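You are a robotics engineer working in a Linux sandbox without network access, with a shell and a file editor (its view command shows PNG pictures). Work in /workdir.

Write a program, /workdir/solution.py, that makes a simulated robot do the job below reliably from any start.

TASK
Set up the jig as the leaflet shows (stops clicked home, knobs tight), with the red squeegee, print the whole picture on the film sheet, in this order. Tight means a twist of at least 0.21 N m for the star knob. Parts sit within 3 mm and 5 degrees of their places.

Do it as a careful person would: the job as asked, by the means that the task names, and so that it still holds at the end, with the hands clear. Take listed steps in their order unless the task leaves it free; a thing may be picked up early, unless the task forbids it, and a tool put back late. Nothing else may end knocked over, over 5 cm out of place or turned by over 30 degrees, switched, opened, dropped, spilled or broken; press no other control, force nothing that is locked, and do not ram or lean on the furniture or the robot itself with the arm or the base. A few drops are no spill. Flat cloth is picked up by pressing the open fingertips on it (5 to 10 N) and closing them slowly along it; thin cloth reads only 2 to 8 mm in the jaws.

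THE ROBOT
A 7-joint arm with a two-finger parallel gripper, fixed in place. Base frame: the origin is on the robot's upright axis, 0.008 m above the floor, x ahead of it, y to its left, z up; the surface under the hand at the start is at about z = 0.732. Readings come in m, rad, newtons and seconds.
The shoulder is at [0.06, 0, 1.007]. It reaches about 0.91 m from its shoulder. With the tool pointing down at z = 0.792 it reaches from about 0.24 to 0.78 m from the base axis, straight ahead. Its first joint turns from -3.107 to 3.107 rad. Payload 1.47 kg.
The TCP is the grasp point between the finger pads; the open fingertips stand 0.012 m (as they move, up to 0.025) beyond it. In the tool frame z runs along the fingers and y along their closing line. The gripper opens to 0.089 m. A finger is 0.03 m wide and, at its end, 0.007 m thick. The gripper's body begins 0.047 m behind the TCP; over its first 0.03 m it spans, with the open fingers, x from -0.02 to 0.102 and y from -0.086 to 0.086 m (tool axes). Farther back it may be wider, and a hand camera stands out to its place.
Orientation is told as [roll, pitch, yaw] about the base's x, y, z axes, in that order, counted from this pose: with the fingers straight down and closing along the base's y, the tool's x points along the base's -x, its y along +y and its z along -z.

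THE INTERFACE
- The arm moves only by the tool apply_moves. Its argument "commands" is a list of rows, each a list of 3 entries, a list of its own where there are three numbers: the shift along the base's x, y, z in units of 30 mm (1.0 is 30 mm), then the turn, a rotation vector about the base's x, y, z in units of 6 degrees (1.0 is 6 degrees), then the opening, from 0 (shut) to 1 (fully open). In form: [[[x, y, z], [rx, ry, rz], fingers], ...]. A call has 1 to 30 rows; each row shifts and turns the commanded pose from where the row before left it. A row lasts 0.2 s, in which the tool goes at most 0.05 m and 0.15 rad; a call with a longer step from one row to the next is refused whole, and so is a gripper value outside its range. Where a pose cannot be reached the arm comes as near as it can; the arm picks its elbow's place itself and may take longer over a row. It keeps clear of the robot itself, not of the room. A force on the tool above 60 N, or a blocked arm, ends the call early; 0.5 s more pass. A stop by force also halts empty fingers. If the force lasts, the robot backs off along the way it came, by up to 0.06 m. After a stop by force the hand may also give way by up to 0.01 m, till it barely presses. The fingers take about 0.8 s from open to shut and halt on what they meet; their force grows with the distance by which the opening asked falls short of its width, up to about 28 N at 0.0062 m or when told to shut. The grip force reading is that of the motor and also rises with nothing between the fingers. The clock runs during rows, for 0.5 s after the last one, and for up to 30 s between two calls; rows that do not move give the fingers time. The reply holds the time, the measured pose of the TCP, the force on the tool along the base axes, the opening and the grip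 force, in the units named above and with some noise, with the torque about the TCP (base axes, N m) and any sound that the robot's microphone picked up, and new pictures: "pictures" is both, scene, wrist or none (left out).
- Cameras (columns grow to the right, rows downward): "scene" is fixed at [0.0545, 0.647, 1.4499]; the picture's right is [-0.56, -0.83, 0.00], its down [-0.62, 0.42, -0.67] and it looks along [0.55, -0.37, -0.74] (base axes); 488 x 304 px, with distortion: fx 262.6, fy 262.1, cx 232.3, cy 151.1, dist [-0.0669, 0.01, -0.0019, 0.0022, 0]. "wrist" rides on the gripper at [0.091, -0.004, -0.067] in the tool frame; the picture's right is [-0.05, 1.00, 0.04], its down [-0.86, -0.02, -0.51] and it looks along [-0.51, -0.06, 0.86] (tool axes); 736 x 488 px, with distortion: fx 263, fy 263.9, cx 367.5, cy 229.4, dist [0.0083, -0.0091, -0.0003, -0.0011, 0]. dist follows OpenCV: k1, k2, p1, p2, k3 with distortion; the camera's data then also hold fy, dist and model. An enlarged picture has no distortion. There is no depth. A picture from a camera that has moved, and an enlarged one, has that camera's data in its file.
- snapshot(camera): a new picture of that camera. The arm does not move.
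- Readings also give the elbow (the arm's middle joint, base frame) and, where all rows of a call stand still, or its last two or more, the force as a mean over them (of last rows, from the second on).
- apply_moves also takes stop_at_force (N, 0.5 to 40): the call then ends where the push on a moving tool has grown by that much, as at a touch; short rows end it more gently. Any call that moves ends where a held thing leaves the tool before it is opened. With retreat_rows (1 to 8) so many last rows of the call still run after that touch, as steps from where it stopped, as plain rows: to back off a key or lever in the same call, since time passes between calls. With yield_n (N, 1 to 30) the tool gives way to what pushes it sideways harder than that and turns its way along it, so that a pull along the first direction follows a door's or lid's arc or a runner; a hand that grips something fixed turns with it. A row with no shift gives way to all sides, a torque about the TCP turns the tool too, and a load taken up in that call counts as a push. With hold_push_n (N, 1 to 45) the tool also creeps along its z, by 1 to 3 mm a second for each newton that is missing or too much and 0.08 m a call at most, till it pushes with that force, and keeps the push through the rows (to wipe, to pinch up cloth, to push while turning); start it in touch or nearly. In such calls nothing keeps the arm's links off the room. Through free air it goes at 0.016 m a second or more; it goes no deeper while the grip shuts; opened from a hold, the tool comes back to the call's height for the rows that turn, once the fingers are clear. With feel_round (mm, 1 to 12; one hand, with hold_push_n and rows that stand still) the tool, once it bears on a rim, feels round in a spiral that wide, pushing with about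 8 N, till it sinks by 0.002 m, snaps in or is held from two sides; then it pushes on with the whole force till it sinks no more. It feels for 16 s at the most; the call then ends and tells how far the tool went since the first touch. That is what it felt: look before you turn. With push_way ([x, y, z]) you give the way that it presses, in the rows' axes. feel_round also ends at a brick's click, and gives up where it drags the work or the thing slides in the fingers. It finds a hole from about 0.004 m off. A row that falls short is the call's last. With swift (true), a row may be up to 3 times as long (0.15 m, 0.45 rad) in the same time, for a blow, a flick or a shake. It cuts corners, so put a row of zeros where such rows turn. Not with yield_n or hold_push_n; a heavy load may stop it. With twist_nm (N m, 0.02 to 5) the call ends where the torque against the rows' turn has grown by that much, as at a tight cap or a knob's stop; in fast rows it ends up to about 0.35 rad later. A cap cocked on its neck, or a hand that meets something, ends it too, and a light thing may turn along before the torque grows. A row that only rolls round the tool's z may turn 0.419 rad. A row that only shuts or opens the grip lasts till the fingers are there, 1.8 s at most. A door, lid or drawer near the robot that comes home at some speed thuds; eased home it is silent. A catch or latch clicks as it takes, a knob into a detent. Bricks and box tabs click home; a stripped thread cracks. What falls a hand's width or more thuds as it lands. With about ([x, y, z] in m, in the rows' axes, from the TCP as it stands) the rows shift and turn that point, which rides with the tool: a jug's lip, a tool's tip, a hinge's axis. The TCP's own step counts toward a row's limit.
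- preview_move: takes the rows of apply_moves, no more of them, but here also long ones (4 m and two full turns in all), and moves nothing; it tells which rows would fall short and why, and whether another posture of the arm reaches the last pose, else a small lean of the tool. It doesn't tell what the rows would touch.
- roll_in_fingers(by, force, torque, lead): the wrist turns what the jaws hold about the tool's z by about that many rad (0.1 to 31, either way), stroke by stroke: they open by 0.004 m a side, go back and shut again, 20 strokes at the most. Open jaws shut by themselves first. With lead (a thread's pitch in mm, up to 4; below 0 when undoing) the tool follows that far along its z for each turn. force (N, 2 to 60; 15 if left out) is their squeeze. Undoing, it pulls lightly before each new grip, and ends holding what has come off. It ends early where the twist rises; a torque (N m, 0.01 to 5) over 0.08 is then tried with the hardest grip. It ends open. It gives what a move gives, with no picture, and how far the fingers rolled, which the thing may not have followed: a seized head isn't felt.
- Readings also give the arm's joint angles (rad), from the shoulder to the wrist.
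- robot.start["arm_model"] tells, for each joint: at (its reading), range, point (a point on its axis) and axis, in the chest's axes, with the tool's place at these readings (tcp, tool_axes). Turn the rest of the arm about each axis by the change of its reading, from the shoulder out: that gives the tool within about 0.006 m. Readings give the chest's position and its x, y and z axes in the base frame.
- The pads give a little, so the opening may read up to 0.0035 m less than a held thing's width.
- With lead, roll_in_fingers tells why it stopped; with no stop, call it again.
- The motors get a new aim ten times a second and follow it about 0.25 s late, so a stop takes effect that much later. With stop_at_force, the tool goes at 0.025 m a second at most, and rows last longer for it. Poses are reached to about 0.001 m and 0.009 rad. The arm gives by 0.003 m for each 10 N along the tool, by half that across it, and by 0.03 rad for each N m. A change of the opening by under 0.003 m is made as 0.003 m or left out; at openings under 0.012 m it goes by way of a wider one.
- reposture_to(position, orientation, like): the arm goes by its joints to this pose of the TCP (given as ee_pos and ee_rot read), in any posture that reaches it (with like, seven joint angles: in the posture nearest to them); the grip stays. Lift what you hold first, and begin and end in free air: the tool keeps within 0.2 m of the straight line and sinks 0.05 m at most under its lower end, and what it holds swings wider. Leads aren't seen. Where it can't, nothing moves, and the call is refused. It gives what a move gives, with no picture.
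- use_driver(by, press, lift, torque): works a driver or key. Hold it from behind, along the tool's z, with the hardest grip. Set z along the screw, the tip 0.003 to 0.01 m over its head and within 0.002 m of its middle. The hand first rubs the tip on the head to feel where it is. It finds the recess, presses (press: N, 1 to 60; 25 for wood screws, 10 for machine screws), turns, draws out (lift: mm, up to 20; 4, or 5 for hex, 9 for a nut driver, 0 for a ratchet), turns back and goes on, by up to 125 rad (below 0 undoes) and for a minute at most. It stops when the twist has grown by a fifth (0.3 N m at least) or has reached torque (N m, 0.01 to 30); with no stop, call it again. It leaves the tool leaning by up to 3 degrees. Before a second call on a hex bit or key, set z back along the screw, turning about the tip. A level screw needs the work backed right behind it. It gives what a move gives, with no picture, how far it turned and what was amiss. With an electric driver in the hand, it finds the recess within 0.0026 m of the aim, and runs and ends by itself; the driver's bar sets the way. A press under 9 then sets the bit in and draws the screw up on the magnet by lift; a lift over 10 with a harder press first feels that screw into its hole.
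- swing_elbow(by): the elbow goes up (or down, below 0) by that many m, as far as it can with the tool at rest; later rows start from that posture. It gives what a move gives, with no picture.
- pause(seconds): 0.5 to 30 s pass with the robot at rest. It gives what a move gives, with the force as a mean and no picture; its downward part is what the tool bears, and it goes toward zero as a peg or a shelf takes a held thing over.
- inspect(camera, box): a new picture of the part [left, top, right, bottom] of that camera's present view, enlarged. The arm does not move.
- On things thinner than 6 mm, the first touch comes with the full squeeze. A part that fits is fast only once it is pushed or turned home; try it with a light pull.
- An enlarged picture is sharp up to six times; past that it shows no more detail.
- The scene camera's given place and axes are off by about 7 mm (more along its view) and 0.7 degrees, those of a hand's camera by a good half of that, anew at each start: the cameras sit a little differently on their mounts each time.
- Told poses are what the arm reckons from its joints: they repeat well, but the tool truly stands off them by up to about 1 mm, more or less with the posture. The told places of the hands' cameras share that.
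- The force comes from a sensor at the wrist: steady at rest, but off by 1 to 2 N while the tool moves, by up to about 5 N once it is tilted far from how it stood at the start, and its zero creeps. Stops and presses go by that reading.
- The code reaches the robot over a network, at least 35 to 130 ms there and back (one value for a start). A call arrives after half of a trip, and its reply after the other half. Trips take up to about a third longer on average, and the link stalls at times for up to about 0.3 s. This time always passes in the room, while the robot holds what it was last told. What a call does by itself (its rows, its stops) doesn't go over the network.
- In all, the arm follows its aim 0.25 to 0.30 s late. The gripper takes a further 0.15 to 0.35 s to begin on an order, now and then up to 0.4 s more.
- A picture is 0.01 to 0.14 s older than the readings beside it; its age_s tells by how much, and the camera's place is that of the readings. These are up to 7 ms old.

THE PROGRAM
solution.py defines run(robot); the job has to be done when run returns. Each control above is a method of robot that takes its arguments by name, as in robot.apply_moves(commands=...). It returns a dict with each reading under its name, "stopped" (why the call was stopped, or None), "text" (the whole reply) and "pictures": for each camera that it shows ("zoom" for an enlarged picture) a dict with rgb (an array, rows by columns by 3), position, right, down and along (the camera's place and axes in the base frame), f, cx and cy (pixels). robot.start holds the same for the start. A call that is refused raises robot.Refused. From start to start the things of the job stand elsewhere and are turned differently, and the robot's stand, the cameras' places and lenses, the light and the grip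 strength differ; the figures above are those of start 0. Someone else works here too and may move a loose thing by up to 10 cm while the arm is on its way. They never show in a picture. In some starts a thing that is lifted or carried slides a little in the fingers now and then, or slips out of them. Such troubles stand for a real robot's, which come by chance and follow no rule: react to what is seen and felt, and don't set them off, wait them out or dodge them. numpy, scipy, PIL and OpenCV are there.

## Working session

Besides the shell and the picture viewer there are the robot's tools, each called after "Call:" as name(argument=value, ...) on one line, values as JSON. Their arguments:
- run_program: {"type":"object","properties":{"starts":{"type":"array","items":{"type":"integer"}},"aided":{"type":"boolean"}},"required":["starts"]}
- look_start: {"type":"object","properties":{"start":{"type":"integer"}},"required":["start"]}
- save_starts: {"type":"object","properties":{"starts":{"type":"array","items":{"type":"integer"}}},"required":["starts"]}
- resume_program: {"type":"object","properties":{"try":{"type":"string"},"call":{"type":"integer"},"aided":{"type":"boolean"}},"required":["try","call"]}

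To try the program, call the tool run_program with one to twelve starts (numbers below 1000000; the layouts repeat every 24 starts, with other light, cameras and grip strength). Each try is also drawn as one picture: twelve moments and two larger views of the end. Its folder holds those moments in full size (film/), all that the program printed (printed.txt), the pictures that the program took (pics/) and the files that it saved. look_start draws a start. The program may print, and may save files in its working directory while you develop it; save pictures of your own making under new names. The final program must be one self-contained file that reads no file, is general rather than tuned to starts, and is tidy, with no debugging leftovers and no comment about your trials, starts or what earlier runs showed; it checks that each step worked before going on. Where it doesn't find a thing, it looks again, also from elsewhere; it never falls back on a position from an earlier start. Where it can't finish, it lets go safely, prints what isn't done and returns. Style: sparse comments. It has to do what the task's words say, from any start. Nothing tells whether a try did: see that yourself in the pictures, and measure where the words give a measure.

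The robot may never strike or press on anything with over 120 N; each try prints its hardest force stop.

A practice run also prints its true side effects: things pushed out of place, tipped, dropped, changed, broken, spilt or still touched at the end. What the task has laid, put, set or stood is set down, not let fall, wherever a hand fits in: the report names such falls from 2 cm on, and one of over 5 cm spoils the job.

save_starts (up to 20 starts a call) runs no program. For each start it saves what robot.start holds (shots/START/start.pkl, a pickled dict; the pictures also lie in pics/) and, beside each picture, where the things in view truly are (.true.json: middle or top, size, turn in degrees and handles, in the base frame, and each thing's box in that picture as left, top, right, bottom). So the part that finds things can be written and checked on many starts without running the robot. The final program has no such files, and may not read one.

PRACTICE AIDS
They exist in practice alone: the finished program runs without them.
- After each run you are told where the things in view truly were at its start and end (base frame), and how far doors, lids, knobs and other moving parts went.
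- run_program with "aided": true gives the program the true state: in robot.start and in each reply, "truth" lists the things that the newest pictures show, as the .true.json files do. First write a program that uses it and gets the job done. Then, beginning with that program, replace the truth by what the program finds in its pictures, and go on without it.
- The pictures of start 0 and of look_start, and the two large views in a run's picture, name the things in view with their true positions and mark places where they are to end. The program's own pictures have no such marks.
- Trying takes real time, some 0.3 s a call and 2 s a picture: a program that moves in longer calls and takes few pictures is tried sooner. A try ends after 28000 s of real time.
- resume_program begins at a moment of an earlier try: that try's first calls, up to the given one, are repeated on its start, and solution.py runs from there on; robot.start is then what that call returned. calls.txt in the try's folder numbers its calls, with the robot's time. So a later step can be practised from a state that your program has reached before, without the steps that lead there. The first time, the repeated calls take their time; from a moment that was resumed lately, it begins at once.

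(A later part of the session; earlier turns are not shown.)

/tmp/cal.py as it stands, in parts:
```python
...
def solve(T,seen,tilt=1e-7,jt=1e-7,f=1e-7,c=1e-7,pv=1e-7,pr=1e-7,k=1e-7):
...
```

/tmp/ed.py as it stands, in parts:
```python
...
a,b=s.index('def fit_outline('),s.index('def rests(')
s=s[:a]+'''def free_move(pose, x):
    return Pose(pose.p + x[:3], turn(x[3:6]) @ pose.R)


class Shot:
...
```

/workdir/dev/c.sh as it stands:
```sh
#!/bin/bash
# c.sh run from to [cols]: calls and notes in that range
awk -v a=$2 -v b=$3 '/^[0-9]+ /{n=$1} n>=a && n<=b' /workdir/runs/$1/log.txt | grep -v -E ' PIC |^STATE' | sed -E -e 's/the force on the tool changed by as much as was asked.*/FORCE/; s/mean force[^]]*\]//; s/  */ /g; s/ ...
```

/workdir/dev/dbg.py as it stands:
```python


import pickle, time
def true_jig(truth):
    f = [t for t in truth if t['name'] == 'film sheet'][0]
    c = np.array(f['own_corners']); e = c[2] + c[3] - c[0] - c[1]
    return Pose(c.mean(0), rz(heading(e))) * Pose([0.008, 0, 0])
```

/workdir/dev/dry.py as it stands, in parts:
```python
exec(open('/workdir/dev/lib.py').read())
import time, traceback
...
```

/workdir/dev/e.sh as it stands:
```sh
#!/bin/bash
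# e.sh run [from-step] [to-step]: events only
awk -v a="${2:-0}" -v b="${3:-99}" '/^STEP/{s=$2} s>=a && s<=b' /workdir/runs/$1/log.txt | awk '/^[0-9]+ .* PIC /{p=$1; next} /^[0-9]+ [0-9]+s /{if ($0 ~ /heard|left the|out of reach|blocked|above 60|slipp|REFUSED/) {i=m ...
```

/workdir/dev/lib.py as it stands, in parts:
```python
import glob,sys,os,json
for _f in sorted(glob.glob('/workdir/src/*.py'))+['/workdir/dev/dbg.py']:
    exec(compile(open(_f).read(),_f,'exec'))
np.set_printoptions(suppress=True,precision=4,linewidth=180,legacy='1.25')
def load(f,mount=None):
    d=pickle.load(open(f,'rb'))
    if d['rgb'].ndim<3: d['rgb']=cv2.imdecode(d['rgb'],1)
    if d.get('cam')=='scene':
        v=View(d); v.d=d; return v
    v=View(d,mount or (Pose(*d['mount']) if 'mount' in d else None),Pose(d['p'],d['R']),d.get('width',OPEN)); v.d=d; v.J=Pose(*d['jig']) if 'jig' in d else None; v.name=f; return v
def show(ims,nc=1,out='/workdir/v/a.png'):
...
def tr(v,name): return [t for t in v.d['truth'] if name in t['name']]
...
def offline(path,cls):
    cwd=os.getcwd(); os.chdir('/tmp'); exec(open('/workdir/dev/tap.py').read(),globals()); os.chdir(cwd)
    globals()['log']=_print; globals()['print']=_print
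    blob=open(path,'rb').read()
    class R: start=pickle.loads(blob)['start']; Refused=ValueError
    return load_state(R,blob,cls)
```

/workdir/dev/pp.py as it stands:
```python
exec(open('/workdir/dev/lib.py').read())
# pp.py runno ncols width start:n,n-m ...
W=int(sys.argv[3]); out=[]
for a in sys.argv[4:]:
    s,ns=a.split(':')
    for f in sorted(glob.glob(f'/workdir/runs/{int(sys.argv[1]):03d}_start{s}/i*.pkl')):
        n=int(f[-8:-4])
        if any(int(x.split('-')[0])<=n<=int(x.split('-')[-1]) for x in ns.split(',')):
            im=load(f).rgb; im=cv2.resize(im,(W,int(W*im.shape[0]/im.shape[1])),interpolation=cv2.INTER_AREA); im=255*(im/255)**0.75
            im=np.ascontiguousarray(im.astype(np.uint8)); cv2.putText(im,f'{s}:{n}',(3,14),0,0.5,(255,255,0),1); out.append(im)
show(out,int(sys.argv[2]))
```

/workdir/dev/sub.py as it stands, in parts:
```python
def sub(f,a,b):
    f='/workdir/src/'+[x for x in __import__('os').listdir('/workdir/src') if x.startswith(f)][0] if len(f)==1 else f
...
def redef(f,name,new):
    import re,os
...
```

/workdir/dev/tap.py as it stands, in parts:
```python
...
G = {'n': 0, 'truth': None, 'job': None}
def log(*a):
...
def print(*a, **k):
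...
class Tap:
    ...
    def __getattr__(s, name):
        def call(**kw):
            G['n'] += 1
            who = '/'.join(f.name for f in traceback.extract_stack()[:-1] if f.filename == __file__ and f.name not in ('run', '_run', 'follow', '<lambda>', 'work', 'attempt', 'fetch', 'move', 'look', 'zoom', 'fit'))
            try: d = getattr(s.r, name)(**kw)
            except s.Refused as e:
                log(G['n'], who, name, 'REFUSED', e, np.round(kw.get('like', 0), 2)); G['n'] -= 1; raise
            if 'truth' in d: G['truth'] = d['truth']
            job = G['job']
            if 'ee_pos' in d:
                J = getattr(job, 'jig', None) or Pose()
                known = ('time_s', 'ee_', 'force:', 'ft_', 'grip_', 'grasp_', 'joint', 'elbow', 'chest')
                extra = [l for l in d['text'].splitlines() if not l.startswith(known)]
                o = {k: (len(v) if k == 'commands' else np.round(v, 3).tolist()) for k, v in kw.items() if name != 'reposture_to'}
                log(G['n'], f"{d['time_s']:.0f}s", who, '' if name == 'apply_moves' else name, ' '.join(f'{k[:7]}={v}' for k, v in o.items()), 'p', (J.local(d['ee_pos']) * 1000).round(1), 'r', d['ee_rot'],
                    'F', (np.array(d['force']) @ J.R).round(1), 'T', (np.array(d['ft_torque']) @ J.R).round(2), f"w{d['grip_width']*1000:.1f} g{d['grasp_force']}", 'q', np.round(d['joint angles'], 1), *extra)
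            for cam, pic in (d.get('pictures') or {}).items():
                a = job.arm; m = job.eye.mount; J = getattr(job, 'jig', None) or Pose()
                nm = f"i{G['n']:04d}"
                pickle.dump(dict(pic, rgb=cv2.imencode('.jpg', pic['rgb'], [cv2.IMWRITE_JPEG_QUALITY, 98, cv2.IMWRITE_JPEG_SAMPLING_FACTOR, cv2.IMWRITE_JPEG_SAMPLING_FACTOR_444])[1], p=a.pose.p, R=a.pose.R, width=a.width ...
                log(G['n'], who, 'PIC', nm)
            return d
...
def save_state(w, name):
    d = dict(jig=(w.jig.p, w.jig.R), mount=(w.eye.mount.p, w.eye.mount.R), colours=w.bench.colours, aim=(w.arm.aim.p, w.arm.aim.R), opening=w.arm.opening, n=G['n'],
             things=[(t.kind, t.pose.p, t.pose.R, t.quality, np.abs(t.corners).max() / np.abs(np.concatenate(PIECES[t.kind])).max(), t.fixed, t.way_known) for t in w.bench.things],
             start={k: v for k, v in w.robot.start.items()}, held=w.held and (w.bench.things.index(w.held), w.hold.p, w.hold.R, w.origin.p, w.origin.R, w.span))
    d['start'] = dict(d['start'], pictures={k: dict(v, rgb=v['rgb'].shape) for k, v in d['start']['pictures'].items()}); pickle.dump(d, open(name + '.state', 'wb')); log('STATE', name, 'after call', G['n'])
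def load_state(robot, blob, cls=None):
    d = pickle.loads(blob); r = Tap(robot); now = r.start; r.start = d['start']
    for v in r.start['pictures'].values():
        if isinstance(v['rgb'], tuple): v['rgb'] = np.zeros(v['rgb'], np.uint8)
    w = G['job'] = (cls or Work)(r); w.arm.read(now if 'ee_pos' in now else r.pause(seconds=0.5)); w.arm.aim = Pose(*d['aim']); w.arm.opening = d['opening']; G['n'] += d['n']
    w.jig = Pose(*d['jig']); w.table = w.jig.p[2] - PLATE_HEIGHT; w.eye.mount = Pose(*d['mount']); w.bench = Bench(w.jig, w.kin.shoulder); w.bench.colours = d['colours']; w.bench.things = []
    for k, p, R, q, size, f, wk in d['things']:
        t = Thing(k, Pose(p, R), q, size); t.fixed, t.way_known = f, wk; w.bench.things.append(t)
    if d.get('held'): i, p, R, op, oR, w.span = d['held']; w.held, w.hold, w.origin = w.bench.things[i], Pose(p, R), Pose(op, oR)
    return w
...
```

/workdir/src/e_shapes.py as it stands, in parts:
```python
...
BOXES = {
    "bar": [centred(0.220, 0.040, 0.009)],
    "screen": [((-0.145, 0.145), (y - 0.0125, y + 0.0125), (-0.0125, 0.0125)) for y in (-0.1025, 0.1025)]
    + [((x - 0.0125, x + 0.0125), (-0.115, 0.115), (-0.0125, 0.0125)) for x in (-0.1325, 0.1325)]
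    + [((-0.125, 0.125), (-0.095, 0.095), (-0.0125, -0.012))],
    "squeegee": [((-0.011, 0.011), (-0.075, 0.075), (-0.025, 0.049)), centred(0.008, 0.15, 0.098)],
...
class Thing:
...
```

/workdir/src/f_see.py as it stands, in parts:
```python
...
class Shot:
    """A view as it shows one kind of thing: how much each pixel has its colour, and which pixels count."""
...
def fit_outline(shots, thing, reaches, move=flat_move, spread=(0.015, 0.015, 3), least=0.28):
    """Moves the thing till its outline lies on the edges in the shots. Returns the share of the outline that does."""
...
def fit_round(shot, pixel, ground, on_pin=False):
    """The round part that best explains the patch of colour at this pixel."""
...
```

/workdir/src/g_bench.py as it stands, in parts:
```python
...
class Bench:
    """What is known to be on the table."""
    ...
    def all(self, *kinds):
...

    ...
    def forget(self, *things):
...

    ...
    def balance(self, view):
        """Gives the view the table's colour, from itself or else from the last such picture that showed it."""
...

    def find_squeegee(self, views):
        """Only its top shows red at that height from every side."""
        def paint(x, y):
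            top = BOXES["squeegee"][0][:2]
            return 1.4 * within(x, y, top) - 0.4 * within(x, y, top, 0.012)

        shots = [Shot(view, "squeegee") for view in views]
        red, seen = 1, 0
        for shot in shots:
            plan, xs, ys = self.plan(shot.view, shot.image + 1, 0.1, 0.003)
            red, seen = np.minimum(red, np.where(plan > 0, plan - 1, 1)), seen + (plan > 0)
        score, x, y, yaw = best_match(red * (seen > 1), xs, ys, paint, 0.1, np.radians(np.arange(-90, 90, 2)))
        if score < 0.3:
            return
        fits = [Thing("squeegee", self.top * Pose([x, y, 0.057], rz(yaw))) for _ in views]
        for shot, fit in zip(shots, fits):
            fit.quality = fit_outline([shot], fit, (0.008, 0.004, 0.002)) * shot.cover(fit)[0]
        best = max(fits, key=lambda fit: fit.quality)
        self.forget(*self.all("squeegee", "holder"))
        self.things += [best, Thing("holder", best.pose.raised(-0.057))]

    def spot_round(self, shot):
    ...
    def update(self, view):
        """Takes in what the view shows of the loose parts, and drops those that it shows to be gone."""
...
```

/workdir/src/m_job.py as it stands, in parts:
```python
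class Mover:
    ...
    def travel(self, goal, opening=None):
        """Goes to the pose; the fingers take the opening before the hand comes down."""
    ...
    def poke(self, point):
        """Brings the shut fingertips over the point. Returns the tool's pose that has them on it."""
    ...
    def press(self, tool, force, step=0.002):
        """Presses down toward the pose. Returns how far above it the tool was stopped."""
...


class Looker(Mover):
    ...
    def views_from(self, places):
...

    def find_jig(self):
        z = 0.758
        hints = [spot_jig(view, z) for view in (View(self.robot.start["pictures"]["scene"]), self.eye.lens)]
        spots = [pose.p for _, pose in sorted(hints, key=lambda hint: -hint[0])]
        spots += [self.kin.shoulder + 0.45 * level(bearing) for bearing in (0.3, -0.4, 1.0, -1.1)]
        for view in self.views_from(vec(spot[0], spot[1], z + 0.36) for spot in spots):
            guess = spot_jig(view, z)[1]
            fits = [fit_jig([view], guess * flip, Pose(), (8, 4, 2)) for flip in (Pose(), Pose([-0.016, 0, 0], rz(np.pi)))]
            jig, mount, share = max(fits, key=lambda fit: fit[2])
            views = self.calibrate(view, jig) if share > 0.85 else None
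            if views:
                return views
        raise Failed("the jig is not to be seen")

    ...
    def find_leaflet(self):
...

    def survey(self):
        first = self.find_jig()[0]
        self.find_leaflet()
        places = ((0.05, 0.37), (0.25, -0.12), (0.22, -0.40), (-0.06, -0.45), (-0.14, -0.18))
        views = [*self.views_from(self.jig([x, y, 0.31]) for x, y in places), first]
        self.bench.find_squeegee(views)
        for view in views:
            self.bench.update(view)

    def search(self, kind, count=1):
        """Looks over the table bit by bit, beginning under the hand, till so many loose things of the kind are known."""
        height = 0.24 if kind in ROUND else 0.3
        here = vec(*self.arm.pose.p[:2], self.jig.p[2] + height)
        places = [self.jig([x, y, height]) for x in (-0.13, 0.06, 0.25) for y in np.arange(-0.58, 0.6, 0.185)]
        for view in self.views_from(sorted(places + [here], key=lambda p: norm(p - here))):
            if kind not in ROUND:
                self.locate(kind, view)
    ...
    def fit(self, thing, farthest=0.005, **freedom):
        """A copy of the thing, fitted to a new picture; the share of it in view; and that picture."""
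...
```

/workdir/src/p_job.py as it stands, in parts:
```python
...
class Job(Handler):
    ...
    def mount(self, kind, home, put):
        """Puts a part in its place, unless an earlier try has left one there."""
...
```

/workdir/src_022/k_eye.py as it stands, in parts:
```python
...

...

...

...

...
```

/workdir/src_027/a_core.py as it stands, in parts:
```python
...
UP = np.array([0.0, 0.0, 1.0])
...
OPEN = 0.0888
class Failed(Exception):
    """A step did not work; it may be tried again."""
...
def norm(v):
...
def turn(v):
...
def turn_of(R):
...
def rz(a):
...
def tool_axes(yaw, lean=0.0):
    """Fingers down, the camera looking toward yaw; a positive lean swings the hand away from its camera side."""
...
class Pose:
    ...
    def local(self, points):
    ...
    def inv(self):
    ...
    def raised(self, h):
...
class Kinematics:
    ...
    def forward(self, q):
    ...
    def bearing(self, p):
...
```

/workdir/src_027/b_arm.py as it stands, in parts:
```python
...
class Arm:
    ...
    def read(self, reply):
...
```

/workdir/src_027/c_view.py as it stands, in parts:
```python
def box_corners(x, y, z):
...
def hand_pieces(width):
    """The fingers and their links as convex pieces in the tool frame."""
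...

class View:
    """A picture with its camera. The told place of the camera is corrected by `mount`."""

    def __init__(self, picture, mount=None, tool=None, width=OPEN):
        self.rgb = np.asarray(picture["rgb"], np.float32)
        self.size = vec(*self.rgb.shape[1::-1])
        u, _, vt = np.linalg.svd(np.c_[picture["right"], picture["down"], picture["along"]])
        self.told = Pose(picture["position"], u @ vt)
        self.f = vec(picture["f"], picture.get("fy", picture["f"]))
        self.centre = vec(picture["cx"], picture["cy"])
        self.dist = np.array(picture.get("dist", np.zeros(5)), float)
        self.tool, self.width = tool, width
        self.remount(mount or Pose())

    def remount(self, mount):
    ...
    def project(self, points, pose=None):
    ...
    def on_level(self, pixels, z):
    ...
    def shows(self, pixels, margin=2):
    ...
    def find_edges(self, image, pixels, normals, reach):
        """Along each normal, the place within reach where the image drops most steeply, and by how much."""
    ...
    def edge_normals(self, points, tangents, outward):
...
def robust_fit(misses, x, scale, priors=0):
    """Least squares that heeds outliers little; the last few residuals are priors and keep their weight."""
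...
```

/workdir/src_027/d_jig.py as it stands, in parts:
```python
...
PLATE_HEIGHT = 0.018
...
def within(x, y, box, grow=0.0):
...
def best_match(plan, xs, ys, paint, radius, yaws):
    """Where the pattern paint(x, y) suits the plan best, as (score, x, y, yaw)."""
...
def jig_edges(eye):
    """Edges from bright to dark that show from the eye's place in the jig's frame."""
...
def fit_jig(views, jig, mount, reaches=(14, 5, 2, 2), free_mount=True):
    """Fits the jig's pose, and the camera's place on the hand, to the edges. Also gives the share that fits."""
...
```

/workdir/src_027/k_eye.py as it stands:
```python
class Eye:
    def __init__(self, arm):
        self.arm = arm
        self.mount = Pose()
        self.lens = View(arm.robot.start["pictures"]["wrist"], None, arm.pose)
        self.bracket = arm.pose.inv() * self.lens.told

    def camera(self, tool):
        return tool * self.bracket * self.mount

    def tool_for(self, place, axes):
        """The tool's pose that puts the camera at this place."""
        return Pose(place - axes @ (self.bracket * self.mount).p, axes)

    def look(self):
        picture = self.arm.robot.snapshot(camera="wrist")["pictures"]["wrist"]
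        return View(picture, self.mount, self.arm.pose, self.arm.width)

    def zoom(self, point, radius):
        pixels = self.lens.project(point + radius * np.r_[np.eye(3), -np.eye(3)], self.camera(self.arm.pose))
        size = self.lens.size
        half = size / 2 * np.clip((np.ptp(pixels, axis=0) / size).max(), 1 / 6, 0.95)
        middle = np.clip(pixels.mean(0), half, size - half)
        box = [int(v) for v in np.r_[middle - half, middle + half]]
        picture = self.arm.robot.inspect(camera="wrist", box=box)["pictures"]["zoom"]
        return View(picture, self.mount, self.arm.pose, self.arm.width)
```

```bash
cd /workdir && python3 - <<'E'
exec(open('dev/sub.py').read())
sub('c','''class View:
    """A picture with its camera. The told place of the camera is corrected by `mount`."""

    def __init__(self, picture, mount=None, tool=None, width=OPEN):''','''class Calibration:
    """How far the hand's camera is off its told place, and the joints are off their readings."""

    def __init__(self, x=np.zeros(13)):
        self.mount, self.offsets = Pose(x[:3], turn(x[3:6])), x[6:]

    def tool_error(self, view):
        points, axes = view.joints
        R = turn(self.offsets @ axes)
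        return Pose(view.tool.p + self.offsets @ np.cross(axes, view.tool.p - points) - R @ view.tool.p, R)

    def camera(self, view):
        return self.tool_error(view) * view.told * self.mount


class View:
    """A picture with its camera, which may ride on the arm."""

    def __init__(self, picture, arm=None, calibration=Calibration()):''')
sub('c','''        self.tool, self.width = tool, width
        self.remount(mount or Pose())
''','''        self.pose, self.clear = self.told, np.ones(self.rgb.shape[:2], np.uint8)
        if arm:
            self.tool, self.width, self.joints = arm.pose, arm.width, arm.kin.forward(arm.joints)[1:]
            self.correct(calibration)
''')
redef('c','remount','''    def correct(self, calibration):
        self.pose = calibration.camera(self)
        self.clear[:] = 1
        for piece in hand_pieces(self.width) + [box_corners((-0.02, 0.022), (-0.04, 0.04), (-0.045, -0.08))]:
            hull = cv2.convexHull(np.round(self.project(self.tool(piece))).astype(np.int32))
            cv2.fillConvexPoly(self.clear, hull, 0)
            cv2.polylines(self.clear, [hull], True, 0, int(self.f[0] * 0.02) + 3)
''')
redef('d','fit_jig','''def fit_jig(views, jig, reaches, felt=False):
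    """Fits the jig's pose and the calibration to the edges, keeping the jig's height if that was felt.

    Also gives the share of the edges that fit.
    """
    def unpack(x):
        return Pose(jig.p + x[:3], rz(x[3]) @ jig.R), Calibration(x[9:])

    def misses(x):
        place, calibration = unpack(x)
        sheet = Pose([x[4], x[5], 0], rz(x[6]))
        out = []
        for view, points, on_film, found, normals in seen:
            points = np.where(on_film[:, None], sheet(points), points)
            pixels = view.project(place(points), calibration.camera(view))
            out.append(np.sum((pixels - found) * normals, 1) + np.where(on_film, x[7], x[8]))
        errors = [(calibration.tool_error(view)(view.tool.p) - view.tool.p) / 0.0015 for view in views]
        return np.concatenate(out + errors + [x / spread])

    spread = np.r_[1, 1, 1e-5 if felt else 1, 1, [0.003] * 3, 1, 1, [0.012] * 6, [0.004] * 7]
    x, priors = np.zeros(len(spread)), len(spread) + 3 * len(views)
    for reach in reaches:
        place, calibration = unpack(x)
        seen, sought = [], 0
        for view in views:
            view.correct(calibration)
            edges, on_film = jig_edges(place.local(view.pose.p))
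            pixels, normals = view.edge_normals(place(edges[:, 0]), edges[:, 1] @ place.R.T, edges[:, 2] @ place.R.T)
            found, strength = view.find_edges(view.rgb.mean(2), pixels, normals, reach)
            good = strength > 5
            sought += view.shows(pixels).sum()
            seen.append((view, edges[good, 0], on_film[good], found[good], normals[good]))
        x = robust_fit(misses, x, 0.1 * reach + 0.1, priors)
    place, calibration = unpack(x)
    for view in views:
        view.correct(calibration)
    return place, calibration, np.sum(np.abs(misses(x)[:-priors]) < 1.0) / max(sought, 200)
''')
open('src/k_eye.py','w').write('''class Eye:
    def __init__(self, arm):
        self.arm = arm
        self.calibration = Calibration()
        self.lens = View(arm.robot.start["pictures"]["wrist"], arm)
        self.bracket = arm.pose.inv() * self.lens.told

    def camera(self, tool):
        return tool * self.bracket * self.calibration.mount

    def tool_for(self, place, axes):
        """The tool's pose that puts the camera at this place."""
        return Pose(place - self.camera(Pose(R=axes)).p, axes)

    def look(self):
        return View(self.arm.robot.snapshot(camera="wrist")["pictures"]["wrist"], self.arm, self.calibration)

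    def zoom(self, point, radius):
        pixels = self.lens.project(point + radius * np.r_[np.eye(3), -np.eye(3)], self.camera(self.arm.pose))
        size = self.lens.size
        half = size / 2 * np.clip((np.ptp(pixels, axis=0) / size).max(), 1 / 6, 0.95)
        middle = np.clip(pixels.mean(0), half, size - half)
        box = [int(v) for v in np.r_[middle - half, middle + half]]
        return View(self.arm.robot.inspect(camera="wrist", box=box)["pictures"]["zoom"], self.arm, self.calibration)
''')
sub('m','fit_jig([view], guess * flip, Pose(), (8, 4, 2))','fit_jig([view], guess * flip, (8, 4, 2))')
sub('m','''            jig, mount, share = max(fits, key=lambda fit: fit[2])
            views = self.calibrate(view, jig) if share > 0.85 else None
            if views:
                return views
''','''            jig, _, share = max(fits, key=lambda fit: fit[2])
            if share > 0.85:
                views = [view, *self.views_round(jig)]
                if self.calibrate(views, jig):
                    return views
''')
redef('m','calibrate','''    def views_round(self, jig):
        self.table = jig.p[2] - PLATE_HEIGHT
        yaw = self.kin.bearing(jig.p) + np.pi
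        for roll, x, y, h, lean in ((-1.4, 0.02, 0.05, 0.16, 0), (-2.5, 0.06, -0.03, 0.16, 0), (-0.1, 0.03, 0, 0.18, -0.2),
                                    (1.4, 0.02, -0.05, 0.16, 0), (2.5, 0.05, 0.03, 0.16, 0)):
            tool = Pose(jig([x, y, h]), tool_axes(yaw + roll, lean))
            if self.kin.solve(tool) is not None:
                self.travel(tool)
                yield self.look()

    def calibrate(self, views, jig, felt=False):
        """Pictures from all round fix both the jig's pose and the camera's true place. Returns whether they agree."""
        jig, calibration, share = fit_jig(views, jig, (14, 6, 3, 2), felt)
        log('jig', share, jig.p, jig.yaw, calibration.mount.p, turn_of(calibration.mount.R), calibration.offsets, jig_truth(jig))
        if share > 0.85:
            self.jig, self.eye.calibration, self.table = jig, calibration, jig.p[2] - PLATE_HEIGHT
            leaflets = self.bench.all("leaflet") if self.bench else []
            self.bench = Bench(jig, self.kin.shoulder)
            self.bench.things += leaflets
        return share > 0.85
''')
redef('m','survey','''    def survey(self):
        views = self.find_jig()
        self.find_leaflet()
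        height = self.press(self.poke(self.jig([0.13, 0, 0])), 3)
        log('plate', height, self.arm.force)
        if abs(height) > 0.006 or not self.calibrate(views, self.jig.raised(height), True):
            raise Failed("the jig is not where it was seen")
        places = ((0.05, 0.37), (0.25, -0.12), (0.22, -0.40), (-0.06, -0.45), (-0.14, -0.18))
        views = [*self.views_from(self.jig([x, y, 0.31]) for x, y in places), self.bench.balance(views[0])]
        squeegee = self.bench.find_squeegee(views)
        if squeegee:
            views += self.views_from([squeegee.pose.p + 0.28 * UP])
            self.bench.find_squeegee(views[-1:])
        for view in views:
            self.bench.update(view)
''')
redef('g','find_squeegee','''    def find_squeegee(self, views):
        """Only its top shows red at that height from every side. It stands in its holder."""
        def paint(x, y):
            top = BOXES["squeegee"][0][:2]
            return 1.4 * within(x, y, top) - 0.4 * within(x, y, top, 0.012)

        shots = [Shot(view, "squeegee") for view in views]
        red, seen = 1, 0
        for shot in shots:
            plan, xs, ys = self.plan(shot.view, shot.image + 1, 0.105, 0.003)
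            red, seen = np.minimum(red, np.where(plan > 0, plan - 1, 1)), seen + (plan > 0)
        score, x, y, yaw = best_match(red * (seen >= min(2, len(views))), xs, ys, paint, 0.1, np.radians(np.arange(-90, 90, 2)))
        if score < 0.3:
            return None
        squeegee = Thing("squeegee", self.top * Pose([x, y, 0.057], rz(yaw)))
        squeegee.quality = fit_outline(shots, squeegee, (0.008, 0.004, 0.002))
        log('squeegee', score, squeegee.quality, self.top.local(squeegee.pose.p))
        self.forget(*self.all("squeegee", "holder"))
        self.things += [squeegee, Thing("holder", squeegee.pose.raised(-0.057))]
        return squeegee
''')
# dev side
sub('dev/tap.py',"m = job.eye.mount; J","m = job.eye.calibration.mount; J")
sub('dev/tap.py',"mount=(m.p, m.R), jig=(J.p, J.R), truth","mount=(m.p, m.R), offsets=job.eye.calibration.offsets, axes=a.kin.forward(a.joints)[1:], jig=(J.p, J.R), truth")
sub('dev/tap.py',"mount=(w.eye.mount.p, w.eye.mount.R), colours","mount=(w.eye.calibration.mount.p, w.eye.calibration.mount.R), offsets=w.eye.calibration.offsets, colours")
sub('dev/tap.py',"w.eye.mount = Pose(*d['mount']); w.bench","w.eye.calibration = calib(d); w.bench")
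open('dev/tap.py','a').write('''def jig_truth(jig):
    return any(t['name'] == 'film sheet' for t in G['truth'] or []) and f"TRUE-off {(jig.local(true_jig(G['truth']).p) * 1000).round(1)}"
''')
open('dev/dbg.py','a').write('''def calib(d):
    return Calibration(np.r_[d['mount'][0], turn_of(d['mount'][1]), d.get('offsets', np.zeros(7))])
''')
sub('dev/lib.py',"    v=View(d,mount or (Pose(*d['mount']) if 'mount' in d else None),Pose(d['p'],d['R']),d.get('width',OPEN)); v.d=d;","""    class A: pose=Pose(d['p'],d['R']); width=d.get('width',OPEN); joints=np.array(d['q']); kin=KIN
    v=View(d,A,mount or calib(d)); v.d=d;""")
sub('dev/lib.py',"def load(","KIN=Kinematics(pickle.load(open('/workdir/shots/0/start.pkl','rb')))\ndef load(")
E
grep -n "mount" src/*.py | grep -v "self.mount(\|def mount" | cut -c1-140
cat > /tmp/t.py <<'E'
exec(open('/workdir/dev/lib.py').read())
import time
D=pickle.load(open('/tmp/cal.pkl','rb'))
for run in sorted(glob.glob('/workdir/runs/035_*'))+sorted(glob.glob('/workdir/runs/024_*'))[:6]:
    w=offline(run+'/s1.state',Job); B=w.bench; log=lambda *a:0; T=Pose(*D[run[-11:]][0])
    F=[(f,pickle.load(open(f,'rb'))['who']) for f in sorted(glob.glob(run+'/i*.pkl'))]
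    C=[load(f) for f,who in F if 'find_jig' in who]; t0=time.time(); j1,c1,s=fit_jig(C,T,(14,6,3,2)); j,c,s=fit_jig(C,T,(14,6,3,2),True); t0=time.time()-t0; E=[]
    for f,who in F:
        if not who.endswith(('refit','recheck')) or 'put_round' not in who: continue
        v=B.balance(load(f)); kind='stop' if 'fit_stop' in who else 'knob' if 'knob' in who else 'spacer'
        if not tr(v,kind): continue
        t=min(tr(v,kind),key=lambda t:norm(v.project(t['centre'])-v.size/2)); th=fit_round(Shot(v,kind),v.project(t['centre']),w.table)
        if th.quality<.8: continue
        px=v.project(th.pose.p); e0=th.pose.p-t['centre']; v.correct(c); e1=v.on_level(px,th.pose.p[2]+j.p[2]-w.jig.p[2])-t['centre']; E.append((norm(e0[:2]),norm(e1[:2])))
    E=np.array(E)*1000; print(run[-7:],f'{t0:.0f}s',(T.local(w.jig.p)*1e3).round(1),(T.local(j1.p)*1e3).round(1),(T.local(j.p)*1e3).round(1),len(E),np.median(E,0).round(1),E.max(0).round(1),(c.offsets*1e3).round(1),flush=True)
E
python3 /tmp/t.py
```

```text
src/c_view.py:22:        self.mount, self.offsets = Pose(x[:3], turn(x[3:6])), x[6:]
src/c_view.py:30:        return self.tool_error(view) * view.told * self.mount
src/k_eye.py:9:        return tool * self.bracket * self.calibration.mount
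src/m_job.py:165:        log('jig', share, jig.p, jig.yaw, calibration.mount.p, turn_of(calibration.mount.R), calibration.offsets, jig_truth
src/p_job.py:195:        yield "screen", self.mount, lambda: ("screen", at(0, 0.0155), self.put_screen)
src/p_job.py:197:            yield f"spacer {k + 1}", self.mount, lambda: ("spacer", at(stud, 0.0135), self.put_round)
src/p_job.py:199:            yield f"bar {k + 1}", self.mount, lambda: ("bar", at(stud * (0, 1, 0), 0.0325), self.put_bar)
start12 3s [-0.  -0.3 -0. ] [ 0.7  0.2 -0.5] [ 0.7  0.2 -0. ] 29 [0.9 0.6] [1.9 2.3] [-3.   0.5  3.2 -2.5  0.5  0.9  0.4]
start13 3s [-2.1  0.4  2.4] [ 0.   0.3 -1.8] [-0.   0.3 -0. ] 8 [2.  0.7] [2.5 2. ] [ 0.8 -2.7  0.2  0.  -2.4 -3.3 -0.3]
start14 3s [ 0.1 -0.2 -0.7] [-0.3 -0.3 -0. ] [-0.3 -0.3 -0. ] 27 [0.6 0.8] [3.1 3.5] [ 0.6 -1.9 -1.1  1.9  1.  -0.2 -0.1]
start15 3s [0.1 0.  0.4] [-0.2  0.   0.7] [-0.2  0.1  0. ] 43 [0.6 1.1] [1.8 2. ] [ 2.  -0.3 -2.6  2.5  0.8 -2.3 -0.4]
start16 4s [ 0.3 -0.1  0.3] [ 0.2 -0.1  0.2] [ 0.1 -0.1  0. ] 24 [0.9 0.8] [1.7 2. ] [ 0.1  0.1 -0.3  0.2  0.8  0.   0.3]
start17 3s [ 0.6  0.1 -0. ] [0.5 0.1 0.6] [0.6 0.1 0. ] 27 [0.5 0.5] [1.5 1.4] [ 0.3  1.8 -0.4 -1.5  0.1  1.  -0.4]
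start18 3s [-0.1  0.3 -0.4] [-0.   0.1 -0.4] [ 0.   0.1 -0. ] 28 [0.5 0.6] [2.  2.4] [ 0.3  0.4 -0.  -1.4 -0.7  1.2  0.2]
start19 3s [-0.1  0.3 -0.1] [-0.6  0.8 -0.2] [-0.6  0.8 -0. ] 32 [0.6 0.9] [1.5 2.2] [-2.8 -0.6  2.9  0.5  0.5  0.5  0.8]
_start0 3s [-0.1  0.1  0.1] [-0.1  0.4  0.1] [-0.1  0.4  0. ] 19 [0.7 0.6] [2.4 2.6] [-2.8  0.3  3.2 -0.7 -0.5  0.8  0.2]
_start1 3s [-0.6  0.9 -0.3] [-0.3  0.9 -0.4] [-0.3  0.9 -0. ] 21 [0.6 0.5] [1.5 1.3] [-0.3 -1.1  0.5  1.  -0.3 -1.3  0.2]
start10 3s [-0.5  0.2 -0.4] [-0.   0.5  0.3] [-0.1  0.5  0. ] 23 [0.8 0.8] [1.4 1.3] [-0.8 -1.6  0.6  0.8  1.1 -1.  -0.3]
start11 3s [-0.   1.3  0.4] [-0.2  1.3  0.3] [-0.3  1.3  0. ] 19 [0.9 1.4] [2.6 2.6] [-0.7 -0.7  1.2  2.  -1.1 -1.6  1.1]
_start2 4s [-0.7  0.4 -0.5] [-1.2  0.7 -0.4] [-1.2  0.7 -0. ] 21 [0.7 1.4] [2.1 2.7] [-0.7 -2.7  0.1  3.3  1.6 -1.5 -1.5]
_start3 4s [ 0.   0.1 -0.2] [0.5 0.4 0.1] [0.5 0.4 0. ] 18 [0.9 0.6] [1.6 1.1] [-2.2  1.3  2.6 -2.2 -0.5  0.9 -0.3]
```

```bash
cd /workdir && cat > /tmp/t.py <<'E'
exec(open('/workdir/dev/lib.py').read())
D=pickle.load(open('/tmp/cal.pkl','rb')); src=open('/workdir/src/d_jig.py').read()
opts=[(.004,.0015),(.002,.0006),(.001,.0003),(.0015,.0002),(.0006,.0003),(.0006,.0001),(.0003,.0001),(.00001,.001)]; R=[]
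for run in sorted(glob.glob('/workdir/runs/035_*'))+sorted(glob.glob('/workdir/runs/024_*'))[:6]:
    w=offline(run+'/s1.state',Job); B=w.bench; log=lambda *a:0; T=Pose(*D[run[-11:]][0])
    F=[(f,pickle.load(open(f,'rb'))['who']) for f in sorted(glob.glob(run+'/i*.pkl'))]
    C=[load(f) for f,who in F if 'find_jig' in who]; M=[]
    for f,who in [x for x in F if x[1].endswith('refit') and 'put_round' in x[1]]:
        v=B.balance(load(f)); kind='stop' if 'fit_stop' in who else 'knob' if 'knob' in who else 'spacer'
        if not tr(v,kind): continue
        t=min(tr(v,kind),key=lambda t:norm(v.project(t['centre'])-v.size/2)); th=fit_round(Shot(v,kind),v.project(t['centre']),w.table)
        if th.quality>.8: M.append((v,v.project(th.pose.p),th.pose.p[2]-w.jig.p[2],t['centre']))
    row=[]
    for a,b in opts:
        exec(src.replace('[0.004] * 7',f'[{a}] * 7').replace('/ 0.0015 for',f'/ {b} for')); j,c,s=fit_jig(C,T,(14,6,3,2),True); E=[]
        for v,px,z,t in M: v.pose=c.camera(v); E.append(norm((v.on_level(px,z+j.p[2])-t)[:2]))
        row.append((np.median(E)*1e3,norm((j.p-T.p)[:2])*1e3))
    R.append(row)
    if run.endswith('13'): print(np.array(row).T.round(1))
R=np.array(R); print(np.sqrt((R**2).mean(0)).T.round(2)); print(R.max(0).T.round(1))
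E
timeout 570 python3 /tmp/t.py
```

```text
[[0.3 1.  1.4 1.7 1.2 1.5 1.3 1.3]
 [0.3 0.6 1.3 1.4 1.5 2.1 2.3 2.6]]
[[0.9  0.8  0.8  0.85 0.76 0.81 0.78 0.77]
 [0.74 0.69 0.72 0.73 0.74 0.84 0.89 0.95]]
[[1.6 1.3 1.4 1.7 1.2 1.5 1.3 1.3]
 [1.4 1.3 1.4 1.4 1.5 2.1 2.3 2.6]]
```

```bash
cd /workdir && dev/e.sh 035_start15 4 7 150 | head -70
```

```text
 STEP 4 screen
167 fit screen 1.0 0.98 [-0.1 0.1 0. ] 0.0 T jig [0.5 -0.7 -0.2] tilt 0
171 fit screen 0.67 0.38 [0.1 -0.5 0. ] 0.0 T jig [0.4 -0.2 -0.2] tilt 0
174 290s mount/put_screen/carry/travel/climb stopped in row 5: the held thing left the tool; the commanded pose is now the measured one
171 FAILED mount the arm did not arrive (stopped in row 5: the held thing left the tool; the commanded pose is now the measured one)
located screen 0.98 6 [6. 363. -3.] [0. 0. 1.] T jig [0.4 -0.4 -2.8] tilt 0
sits screen 0.15 0.0146 T jig [20.8 359.9 -21.2] tilt 0
205 fit screen 1.0 0.98 [-0.2 0.1 0. ] 0.0 T jig [0.6 -0.6 -2.8] tilt 0
209 fit screen 1.0 0.38 [0. -1.1 0. ] 0.0 T jig [0.7 0.5 -2.8] tilt 0
215 fit screen 0.93 0.2 [0. 0. -3.4] 0.0 T tool [0.1 0.3 0.2] tilt 1
slid 0.0036 T tool [0.2 0.3 3.6] tilt 1
screen down 0.0013
sits screen 1.0 0.0012 T jig [0.4 0.2 -1.2] tilt 0
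223 STEP 5 spacer 1
 new knob [-158. -501. 13.] 0.89 1.0
227 fit spacer 0.85 1.0 [-0.2 -0.1 0. ] 0.0 T jig [0.4 0.4 -0.2] tilt 0
231 fit spacer 0.83 1.0 [-0.6 0.9 0. ] 0.0 T jig [0.8 -0.6 -0.2] tilt 0
slip_on -0.0003
sits spacer 1.0 0.0 T jig [-0. -0.3 -0.2] tilt 0
244 STEP 6 spacer 2
248 fit spacer 0.86 1.0 [-0.4 -0. 0. ] 0.0 T jig [0.4 0.4 -0.2] tilt 0
252 fit spacer 0.85 1.0 [-0.4 0.3 0. ] 0.0 T jig [0.8 0. -0.2] tilt 0
slip_on -9.9861e-05
sits spacer 1.0 0.0 T jig [0.2 0.9 -0.2] tilt 0
265 STEP 7 spacer 3
269 fit spacer 0.84 1.0 [-0.4 -0. 0. ] 0.0 T jig [0.4 -0. -0.2] tilt 0
273 fit spacer 0.81 1.0 [-0.3 0.4 0. ] 0.0 T jig [0.6 -0.4 -0.2] tilt 0
277 460s mount/put_round/carry/travel/glide stopped: the held thing left the tool; the commanded pose is now the measured one
strayed 0.5581
273 FAILED mount the arm did not arrive (the held thing left the tool; the commanded pose is now the measured one)
 new spacer [240. -198. 9.] 0.85 0.0
sits spacer 0.0 0.0 T jig [154.7 -71.7 -23.2] tilt 90
293 fit spacer 0.93 1.0 [-0.3 -0.1 0. ] 0.0 T jig [0.2 -0. -0.7] tilt 90
297 fit spacer 0.9 1.0 [0.8 -0.2 0. ] 0.0 T jig [-0.7 0.2 -0.7] tilt 90
310 fit spacer 0.93 1.0 [-0.3 -0.1 0. ] 0.01 T jig [0.2 -0.4 -0.7] tilt 90
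314 fit spacer 0.88 1.0 [0.3 0. 0. ] 0.0 T jig [-0.1 -0.4 -0.7] tilt 90
327 fit spacer 0.93 1.0 [-0.3 -0.1 0. ] 0.0 T jig [1.2 0. -0.7] tilt 90
331 fit spacer 0.91 1.0 [1. -0.6 0. ] 0.0 T jig [0.3 0.8 -0.7] tilt 90
344 fit spacer 0.93 1.0 [-0.2 -0.1 0. ] 0.0 T jig [0.4 0.3 -0.7] tilt 90
348 fit spacer 0.88 1.0 [0.6 0.3 0. ] 0.0 T jig [-0.2 -0. -0.7] tilt 90
348 FAILED mount no way to take the spacer
sits spacer 0.0 0.0 T jig [-54.6 -122.7 -23.2] tilt 90
368 fit spacer 0.93 1.0 [-0.3 -0.1 0. ] 0.0 T jig [1.1 0.1 -0.7] tilt 90
372 fit spacer 0.91 1.0 [0.8 -0.6 0. ] 0.0 T jig [0.3 0.8 -0.7] tilt 90
376 617s mount/put_round/make_room/set_down/carry/travel/glide stopped: the held thing left the tool; the commanded pose is now the measured one
strayed 1.7378
372 FAILED mount the arm did not arrive (the held thing left the tool; the commanded pose is now the measured one)
 new spacer [18. -267. 9.] 0.84 0.0
sits spacer 0.0 0.0 T jig [-67.4 -140.5 -23.2] tilt 90
392 fit spacer 0.93 1.0 [-0.3 -0.2 0. ] 0.0 T jig [0.2 -0.1 -0.7] tilt 90
396 fit spacer 0.9 1.0 [0.6 0.5 0. ] 0.0 T jig [-0.5 -0.6 -0.7] tilt 90
409 fit spacer 0.93 1.0 [-0.3 -0.1 0. ] 0.0 T jig [0.2 -0.3 -0.7] tilt 90
413 fit spacer 0.9 1.0 [0.6 -0.3 0. ] 0.0 T jig [-0.4 0. -0.7] tilt 90
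416 685s mount/put_round/make_room/set_down/carry/travel/climb stopped in row 3: the held thing left the tool; the commanded pose is now the measured 
413 FAILED mount the arm did not arrive (stopped in row 3: the held thing left the tool; the commanded pose is now the measured one)
 new spacer [21. -255. 9.] 0.85 0.0
sits spacer 0.0 0.0 T jig [-63.1 -127.9 -23.2] tilt 90
432 fit spacer 0.94 1.0 [-0.3 -0.1 0. ] 0.0 T jig [0.7 -0.2 -0.7] tilt 90
436 fit spacer 0.91 1.0 [0.6 -0.4 0. ] 0.0 T jig [0.2 0.2 -0.7] tilt 90
449 fit spacer 0.94 1.0 [-0.3 -0.1 0. ] 0.0 T jig [0.5 0.5 -0.7] tilt 90
453 fit spacer 0.88 1.0 [0.2 0.2 0. ] 0.0 T jig [0.2 0.3 -0.7] tilt 90
466 fit spacer 0.93 1.0 [-0.3 -0.1 0. ] 0.0 T jig [0.9 -0.4 -0.7] tilt 90
470 fit spacer 0.91 1.0 [0.8 -0.3 0. ] 0.0 T jig [0.2 0. -0.7] tilt 90
483 fit spacer 0.93 1.0 [-0.3 -0.1 0. ] 0.0 T jig [1. -0.3 -0.7] tilt 90
487 fit spacer 0.88 1.0 [0.5 -0.1 0. ] 0.0 T jig [0.5 -0.2 -0.7] tilt 90
487 FAILED mount no way to take the spacer
sits spacer 0.0 0.0 T jig [-55.6 -122.6 -23.2] tilt 90
507 fit spacer 0.94 1.0 [-0.3 -0.1 0. ] 0.0 T jig [0.3 -0.2 -0.7] tilt 90
511 fit spacer 0.91 1.0 [1. -0.3 0. ] 0.0 T jig [-0.6 0.2 -0.7] tilt 90
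524 fit spacer 0.93 1.0 [-0.3 -0.2 0. ] 0.0 T jig [1. -0.1 -0.7] tilt 90
```

```bash
cd /workdir && sed -i 's/\[0.004\] \* 7/[0.002] * 7/; s#/ 0.0015 for view#/ 0.0006 for view#' src/d_jig.py; dev/e.sh 035_start19 2 3 130 | head -50; dev/c.sh 035_start12 90 97 200;  grep -n -B6 "FAILED fit_knob the fingers met" runs/035_start14/log.txt | cut -c1-200
```

```text
 STEP 2 stop 2
79 fit stop 0.98 1.0 [-0.5 -0. 0. ] 0.0 T jig [0.7 -1.1 0.3] tilt 90
79 FAILED fit_stop no way to take the stop
sits stop 0.0 1.1102e-16 T jig [1. 119. 0.8] tilt 0
90 fit stop 0.98 1.0 [-0.3 -0.4 0. ] 0.0 T jig [-0.2 -0.5 0.3] tilt 90
93 fit stop 0.96 1.0 [1.2 -0.6 0. ] 0.0 T jig [-0.6 0.8 0.3] tilt 90
hole 0.3642 TRUE-way 1.00
98 fit stop 0.97 1.0 [0.2 0. 0. ] 0.0 T jig [-0.3 -0.4 0.3] tilt 90
slip_on -0.0003
caught 1.1 10.6
sits stop 1.0 0.0004 T jig [0.7 -0.6 1.8] tilt 0
stop pressed 0.0015 []
stop pressed 0.0014 []
stop pressed 0.0014 []
124 232s fit_stop/press heard: snap stopped in row 7: the force on the tool changed by as much as was asked; the commanded pose no
stop pressed 0.0001 ['heard: snap']
117 STEP 3 stop 3
130 fit stop 0.97 1.0 [-0.5 0. 0. ] 0.0 T jig [0.4 -0.9 0.3] tilt 90
130 FAILED fit_stop the fingers missed the stop
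sits stop 0.0 5.5511e-17 T jig [154. -64. 0.8] tilt 0
149 fit stop 0.95 1.0 [-0.2 -0.3 0. ] 0.01 T jig [0.2 -0.2 0.3] tilt 88
149 FAILED fit_stop no way to take the stop
sits stop 0.0 5.5511e-17 T jig [154. -64. 0.8] tilt 0
 gone spacer [-171. -104. 13.] 0.5 0.0604
160 fit stop 0.97 1.0 [-0.1 -0.3 0. ] 0.01 T jig [0.4 -0.2 0.3] tilt 88
176 fit stop 0.98 1.0 [-0.3 -0.2 0. ] 0.01 T jig [0.1 -1.2 0.3] tilt 89
179 fit stop 0.96 1.0 [0.6 0.6 0. ] 0.01 T jig [-0.7 -1.3 0.3] tilt 89
hole 0.3570 TRUE-way -0.04
183 fit stop 0.96 1.0 [0.5 0.1 0. ] 0.0 T jig [-0.3 -1. 0.3] tilt 89
slip_on -0.0006
caught 0.9 7.7
sits stop 1.0 7.6338e-05 T jig [0.1 -0.1 1.8] tilt 0
stop pressed 0.0015 []
stop pressed 0.0014 []
205 387s fit_stop/press heard: snap stopped in row 12: the force on the tool changed by as much as was asked; the commanded pose n
stop pressed 0.0004 ['heard: snap']
92 171s jaws n1 p [-47.2 252.8 35.5] F [-0. -0.5 -1.] w15.9 g27.7 
93 173s rise n7 p [-47.3 253. 95.2] F [-0.4 -0.8 -1.3] w15.9 g27.5 
94 175s set_down/carry/travel/glide reposture_to p [-173.5 54.8 91.2] F [0.5 -0.5 -0.4] w15.9 g27.8
95 177s set_down/carry/travel/climb n4 p [-173.5 55.6 31.8] F [0.1 -0.1 -0.5] w15.9 g28.0
96 178s set_down/press n10 stop_at=4 p [-172.8 55.4 28.5] F [0.2 -0.3 -0.6] w15.9 g28.2 stopped in row 3: FORCE
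97 179s set_down/release/jaws n1 p [-172.8 55.4 28.5] F [-0.1 -0.8 -0.3] w24.9 g0.1 
424-317 584s fit_knob/mount/put_round/take/travel/glide reposture_to  p [ 114.3 -194.1   69.2] r [0.0, -0.248, -1.735] F [ 0.6  0.3 -0.1] T [-0.04  0.07 -0.01] w88.5 g0.0 q [-0.1  0.3  0.   2.1 -0.3  
425-318 586s fit_knob/mount/put_round/take/travel/jaws  command=1 p [ 114.2 -194.2   69.2] r [0.0, -0.248, -1.737] F [0.7 0.3 0. ] T [-0.03  0.08 -0.01] w42.8 g0.0 q [-0.1  0.3  0.   2.1 -0.3  0.8 -1.
426-319 587s fit_knob/mount/put_round/take/travel/climb  command=2 p [ 114.  -194.2   54.9] r [0.002, -0.248, -1.737] F [0.8 0.3 1. ] T [-0.08  0.06  0.  ] w42.8 g0.2 q [-0.1  0.3 -0.   2.1 -0.4  0.8 
427-320 fit_knob/mount/put_round/take/recheck PIC i0320
428-fit knob 0.95 0.96 [ 0.2 -0.2  0. ] 0.01 TRUE-off jig [-0.7  0.1  0.6] tilt 0
429-321 588s fit_knob/mount/put_round/take  command=9 stop_at=6 p [ 114.8 -194.    54.8] r [0.002, -0.248, -1.735] F [-0.2  1.2  1.6] T [-0.04  0.05  0.  ] w42.8 g0.1 q [-0.1  0.3  0.   2.1 -0.4  0.8 
430:FAILED fit_knob the fingers met something beside the knob
```

```bash
cd /workdir && dev/c.sh 035_start12 84 91 200; dev/c.sh 035_start19 131 138 160; python3 dev/pp.py 035 3 560 19:78,79,129,130,148,149
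```

```text
84 162s mount/put_round/make_room/take/jaws n1 p [-173. 54.8 11.8] F [0.2 -0.3 -0.2] w23.7 g27.6 
85 164s mount/put_round/make_room/set_down/carry/travel/climb n4 p [-173.2 55. 87.5] F [0.3 -0.6 -0.6] w23.7 g27.8
86 166s mount/put_round/make_room/set_down/carry/travel/glide reposture_to p [-46.4 254.1 87.] F [-0.1 -1. -1.1] w23.7 g28.1
87 168s mount/put_round/make_room/set_down/carry/travel/climb n4 p [-46.1 254.9 35.3] F [-1.3 -1.3 5.4] w15.9 g27.8
88 169s mount/put_round/make_room/set_down/carry/travel n2 p [-46.1 255. 35.3] F [-2.9 -1.5 12.6] w15.9 g27.8
89 170s mount/put_round/make_room/set_down/press n10 stop_at=4 p [-47.1 254.1 35.4] F [-0.3 -0.6 -0.5] w15.9 g28.2 stopped in row 2: FORCE
FAILED fit_stop the stop slipped out
131 250s mount/put_round/make_room/take/travel/glide reposture_to p [230.1 -278.9 66.8] F [0.5 0.1 0.1] w88.7 g0.0
132 252s mount/put_round/make_room/take/travel/jaws n1 p [230.1 -278.9 66.8] F [0.6 0.2 0.1] w37.6 g0.1 
133 252s mount/put_round/make_room/take/travel/climb n2 p [229.8 -278.8 51.8] F [0.5 0.1 0.] w37.6 g0.0
134 255s mount/put_round/make_room/take n9 stop_at=6 p [230. -278.7 13.5] F [0.6 -0.1 -0.2] w37.6 g0.1
135 256s mount/put_round/make_room/take/jaws n1 p [230. -278.7 13.6] F [0.5 -0. 0.] w15.6 g27.6 
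136 258s mount/put_round/make_room/take/jaws n1 p [230. -278.7 13.6] F [0.6 0. -0.1] w37.6 g0.0 
FAILED fit_stop the fingers missed the stop
```

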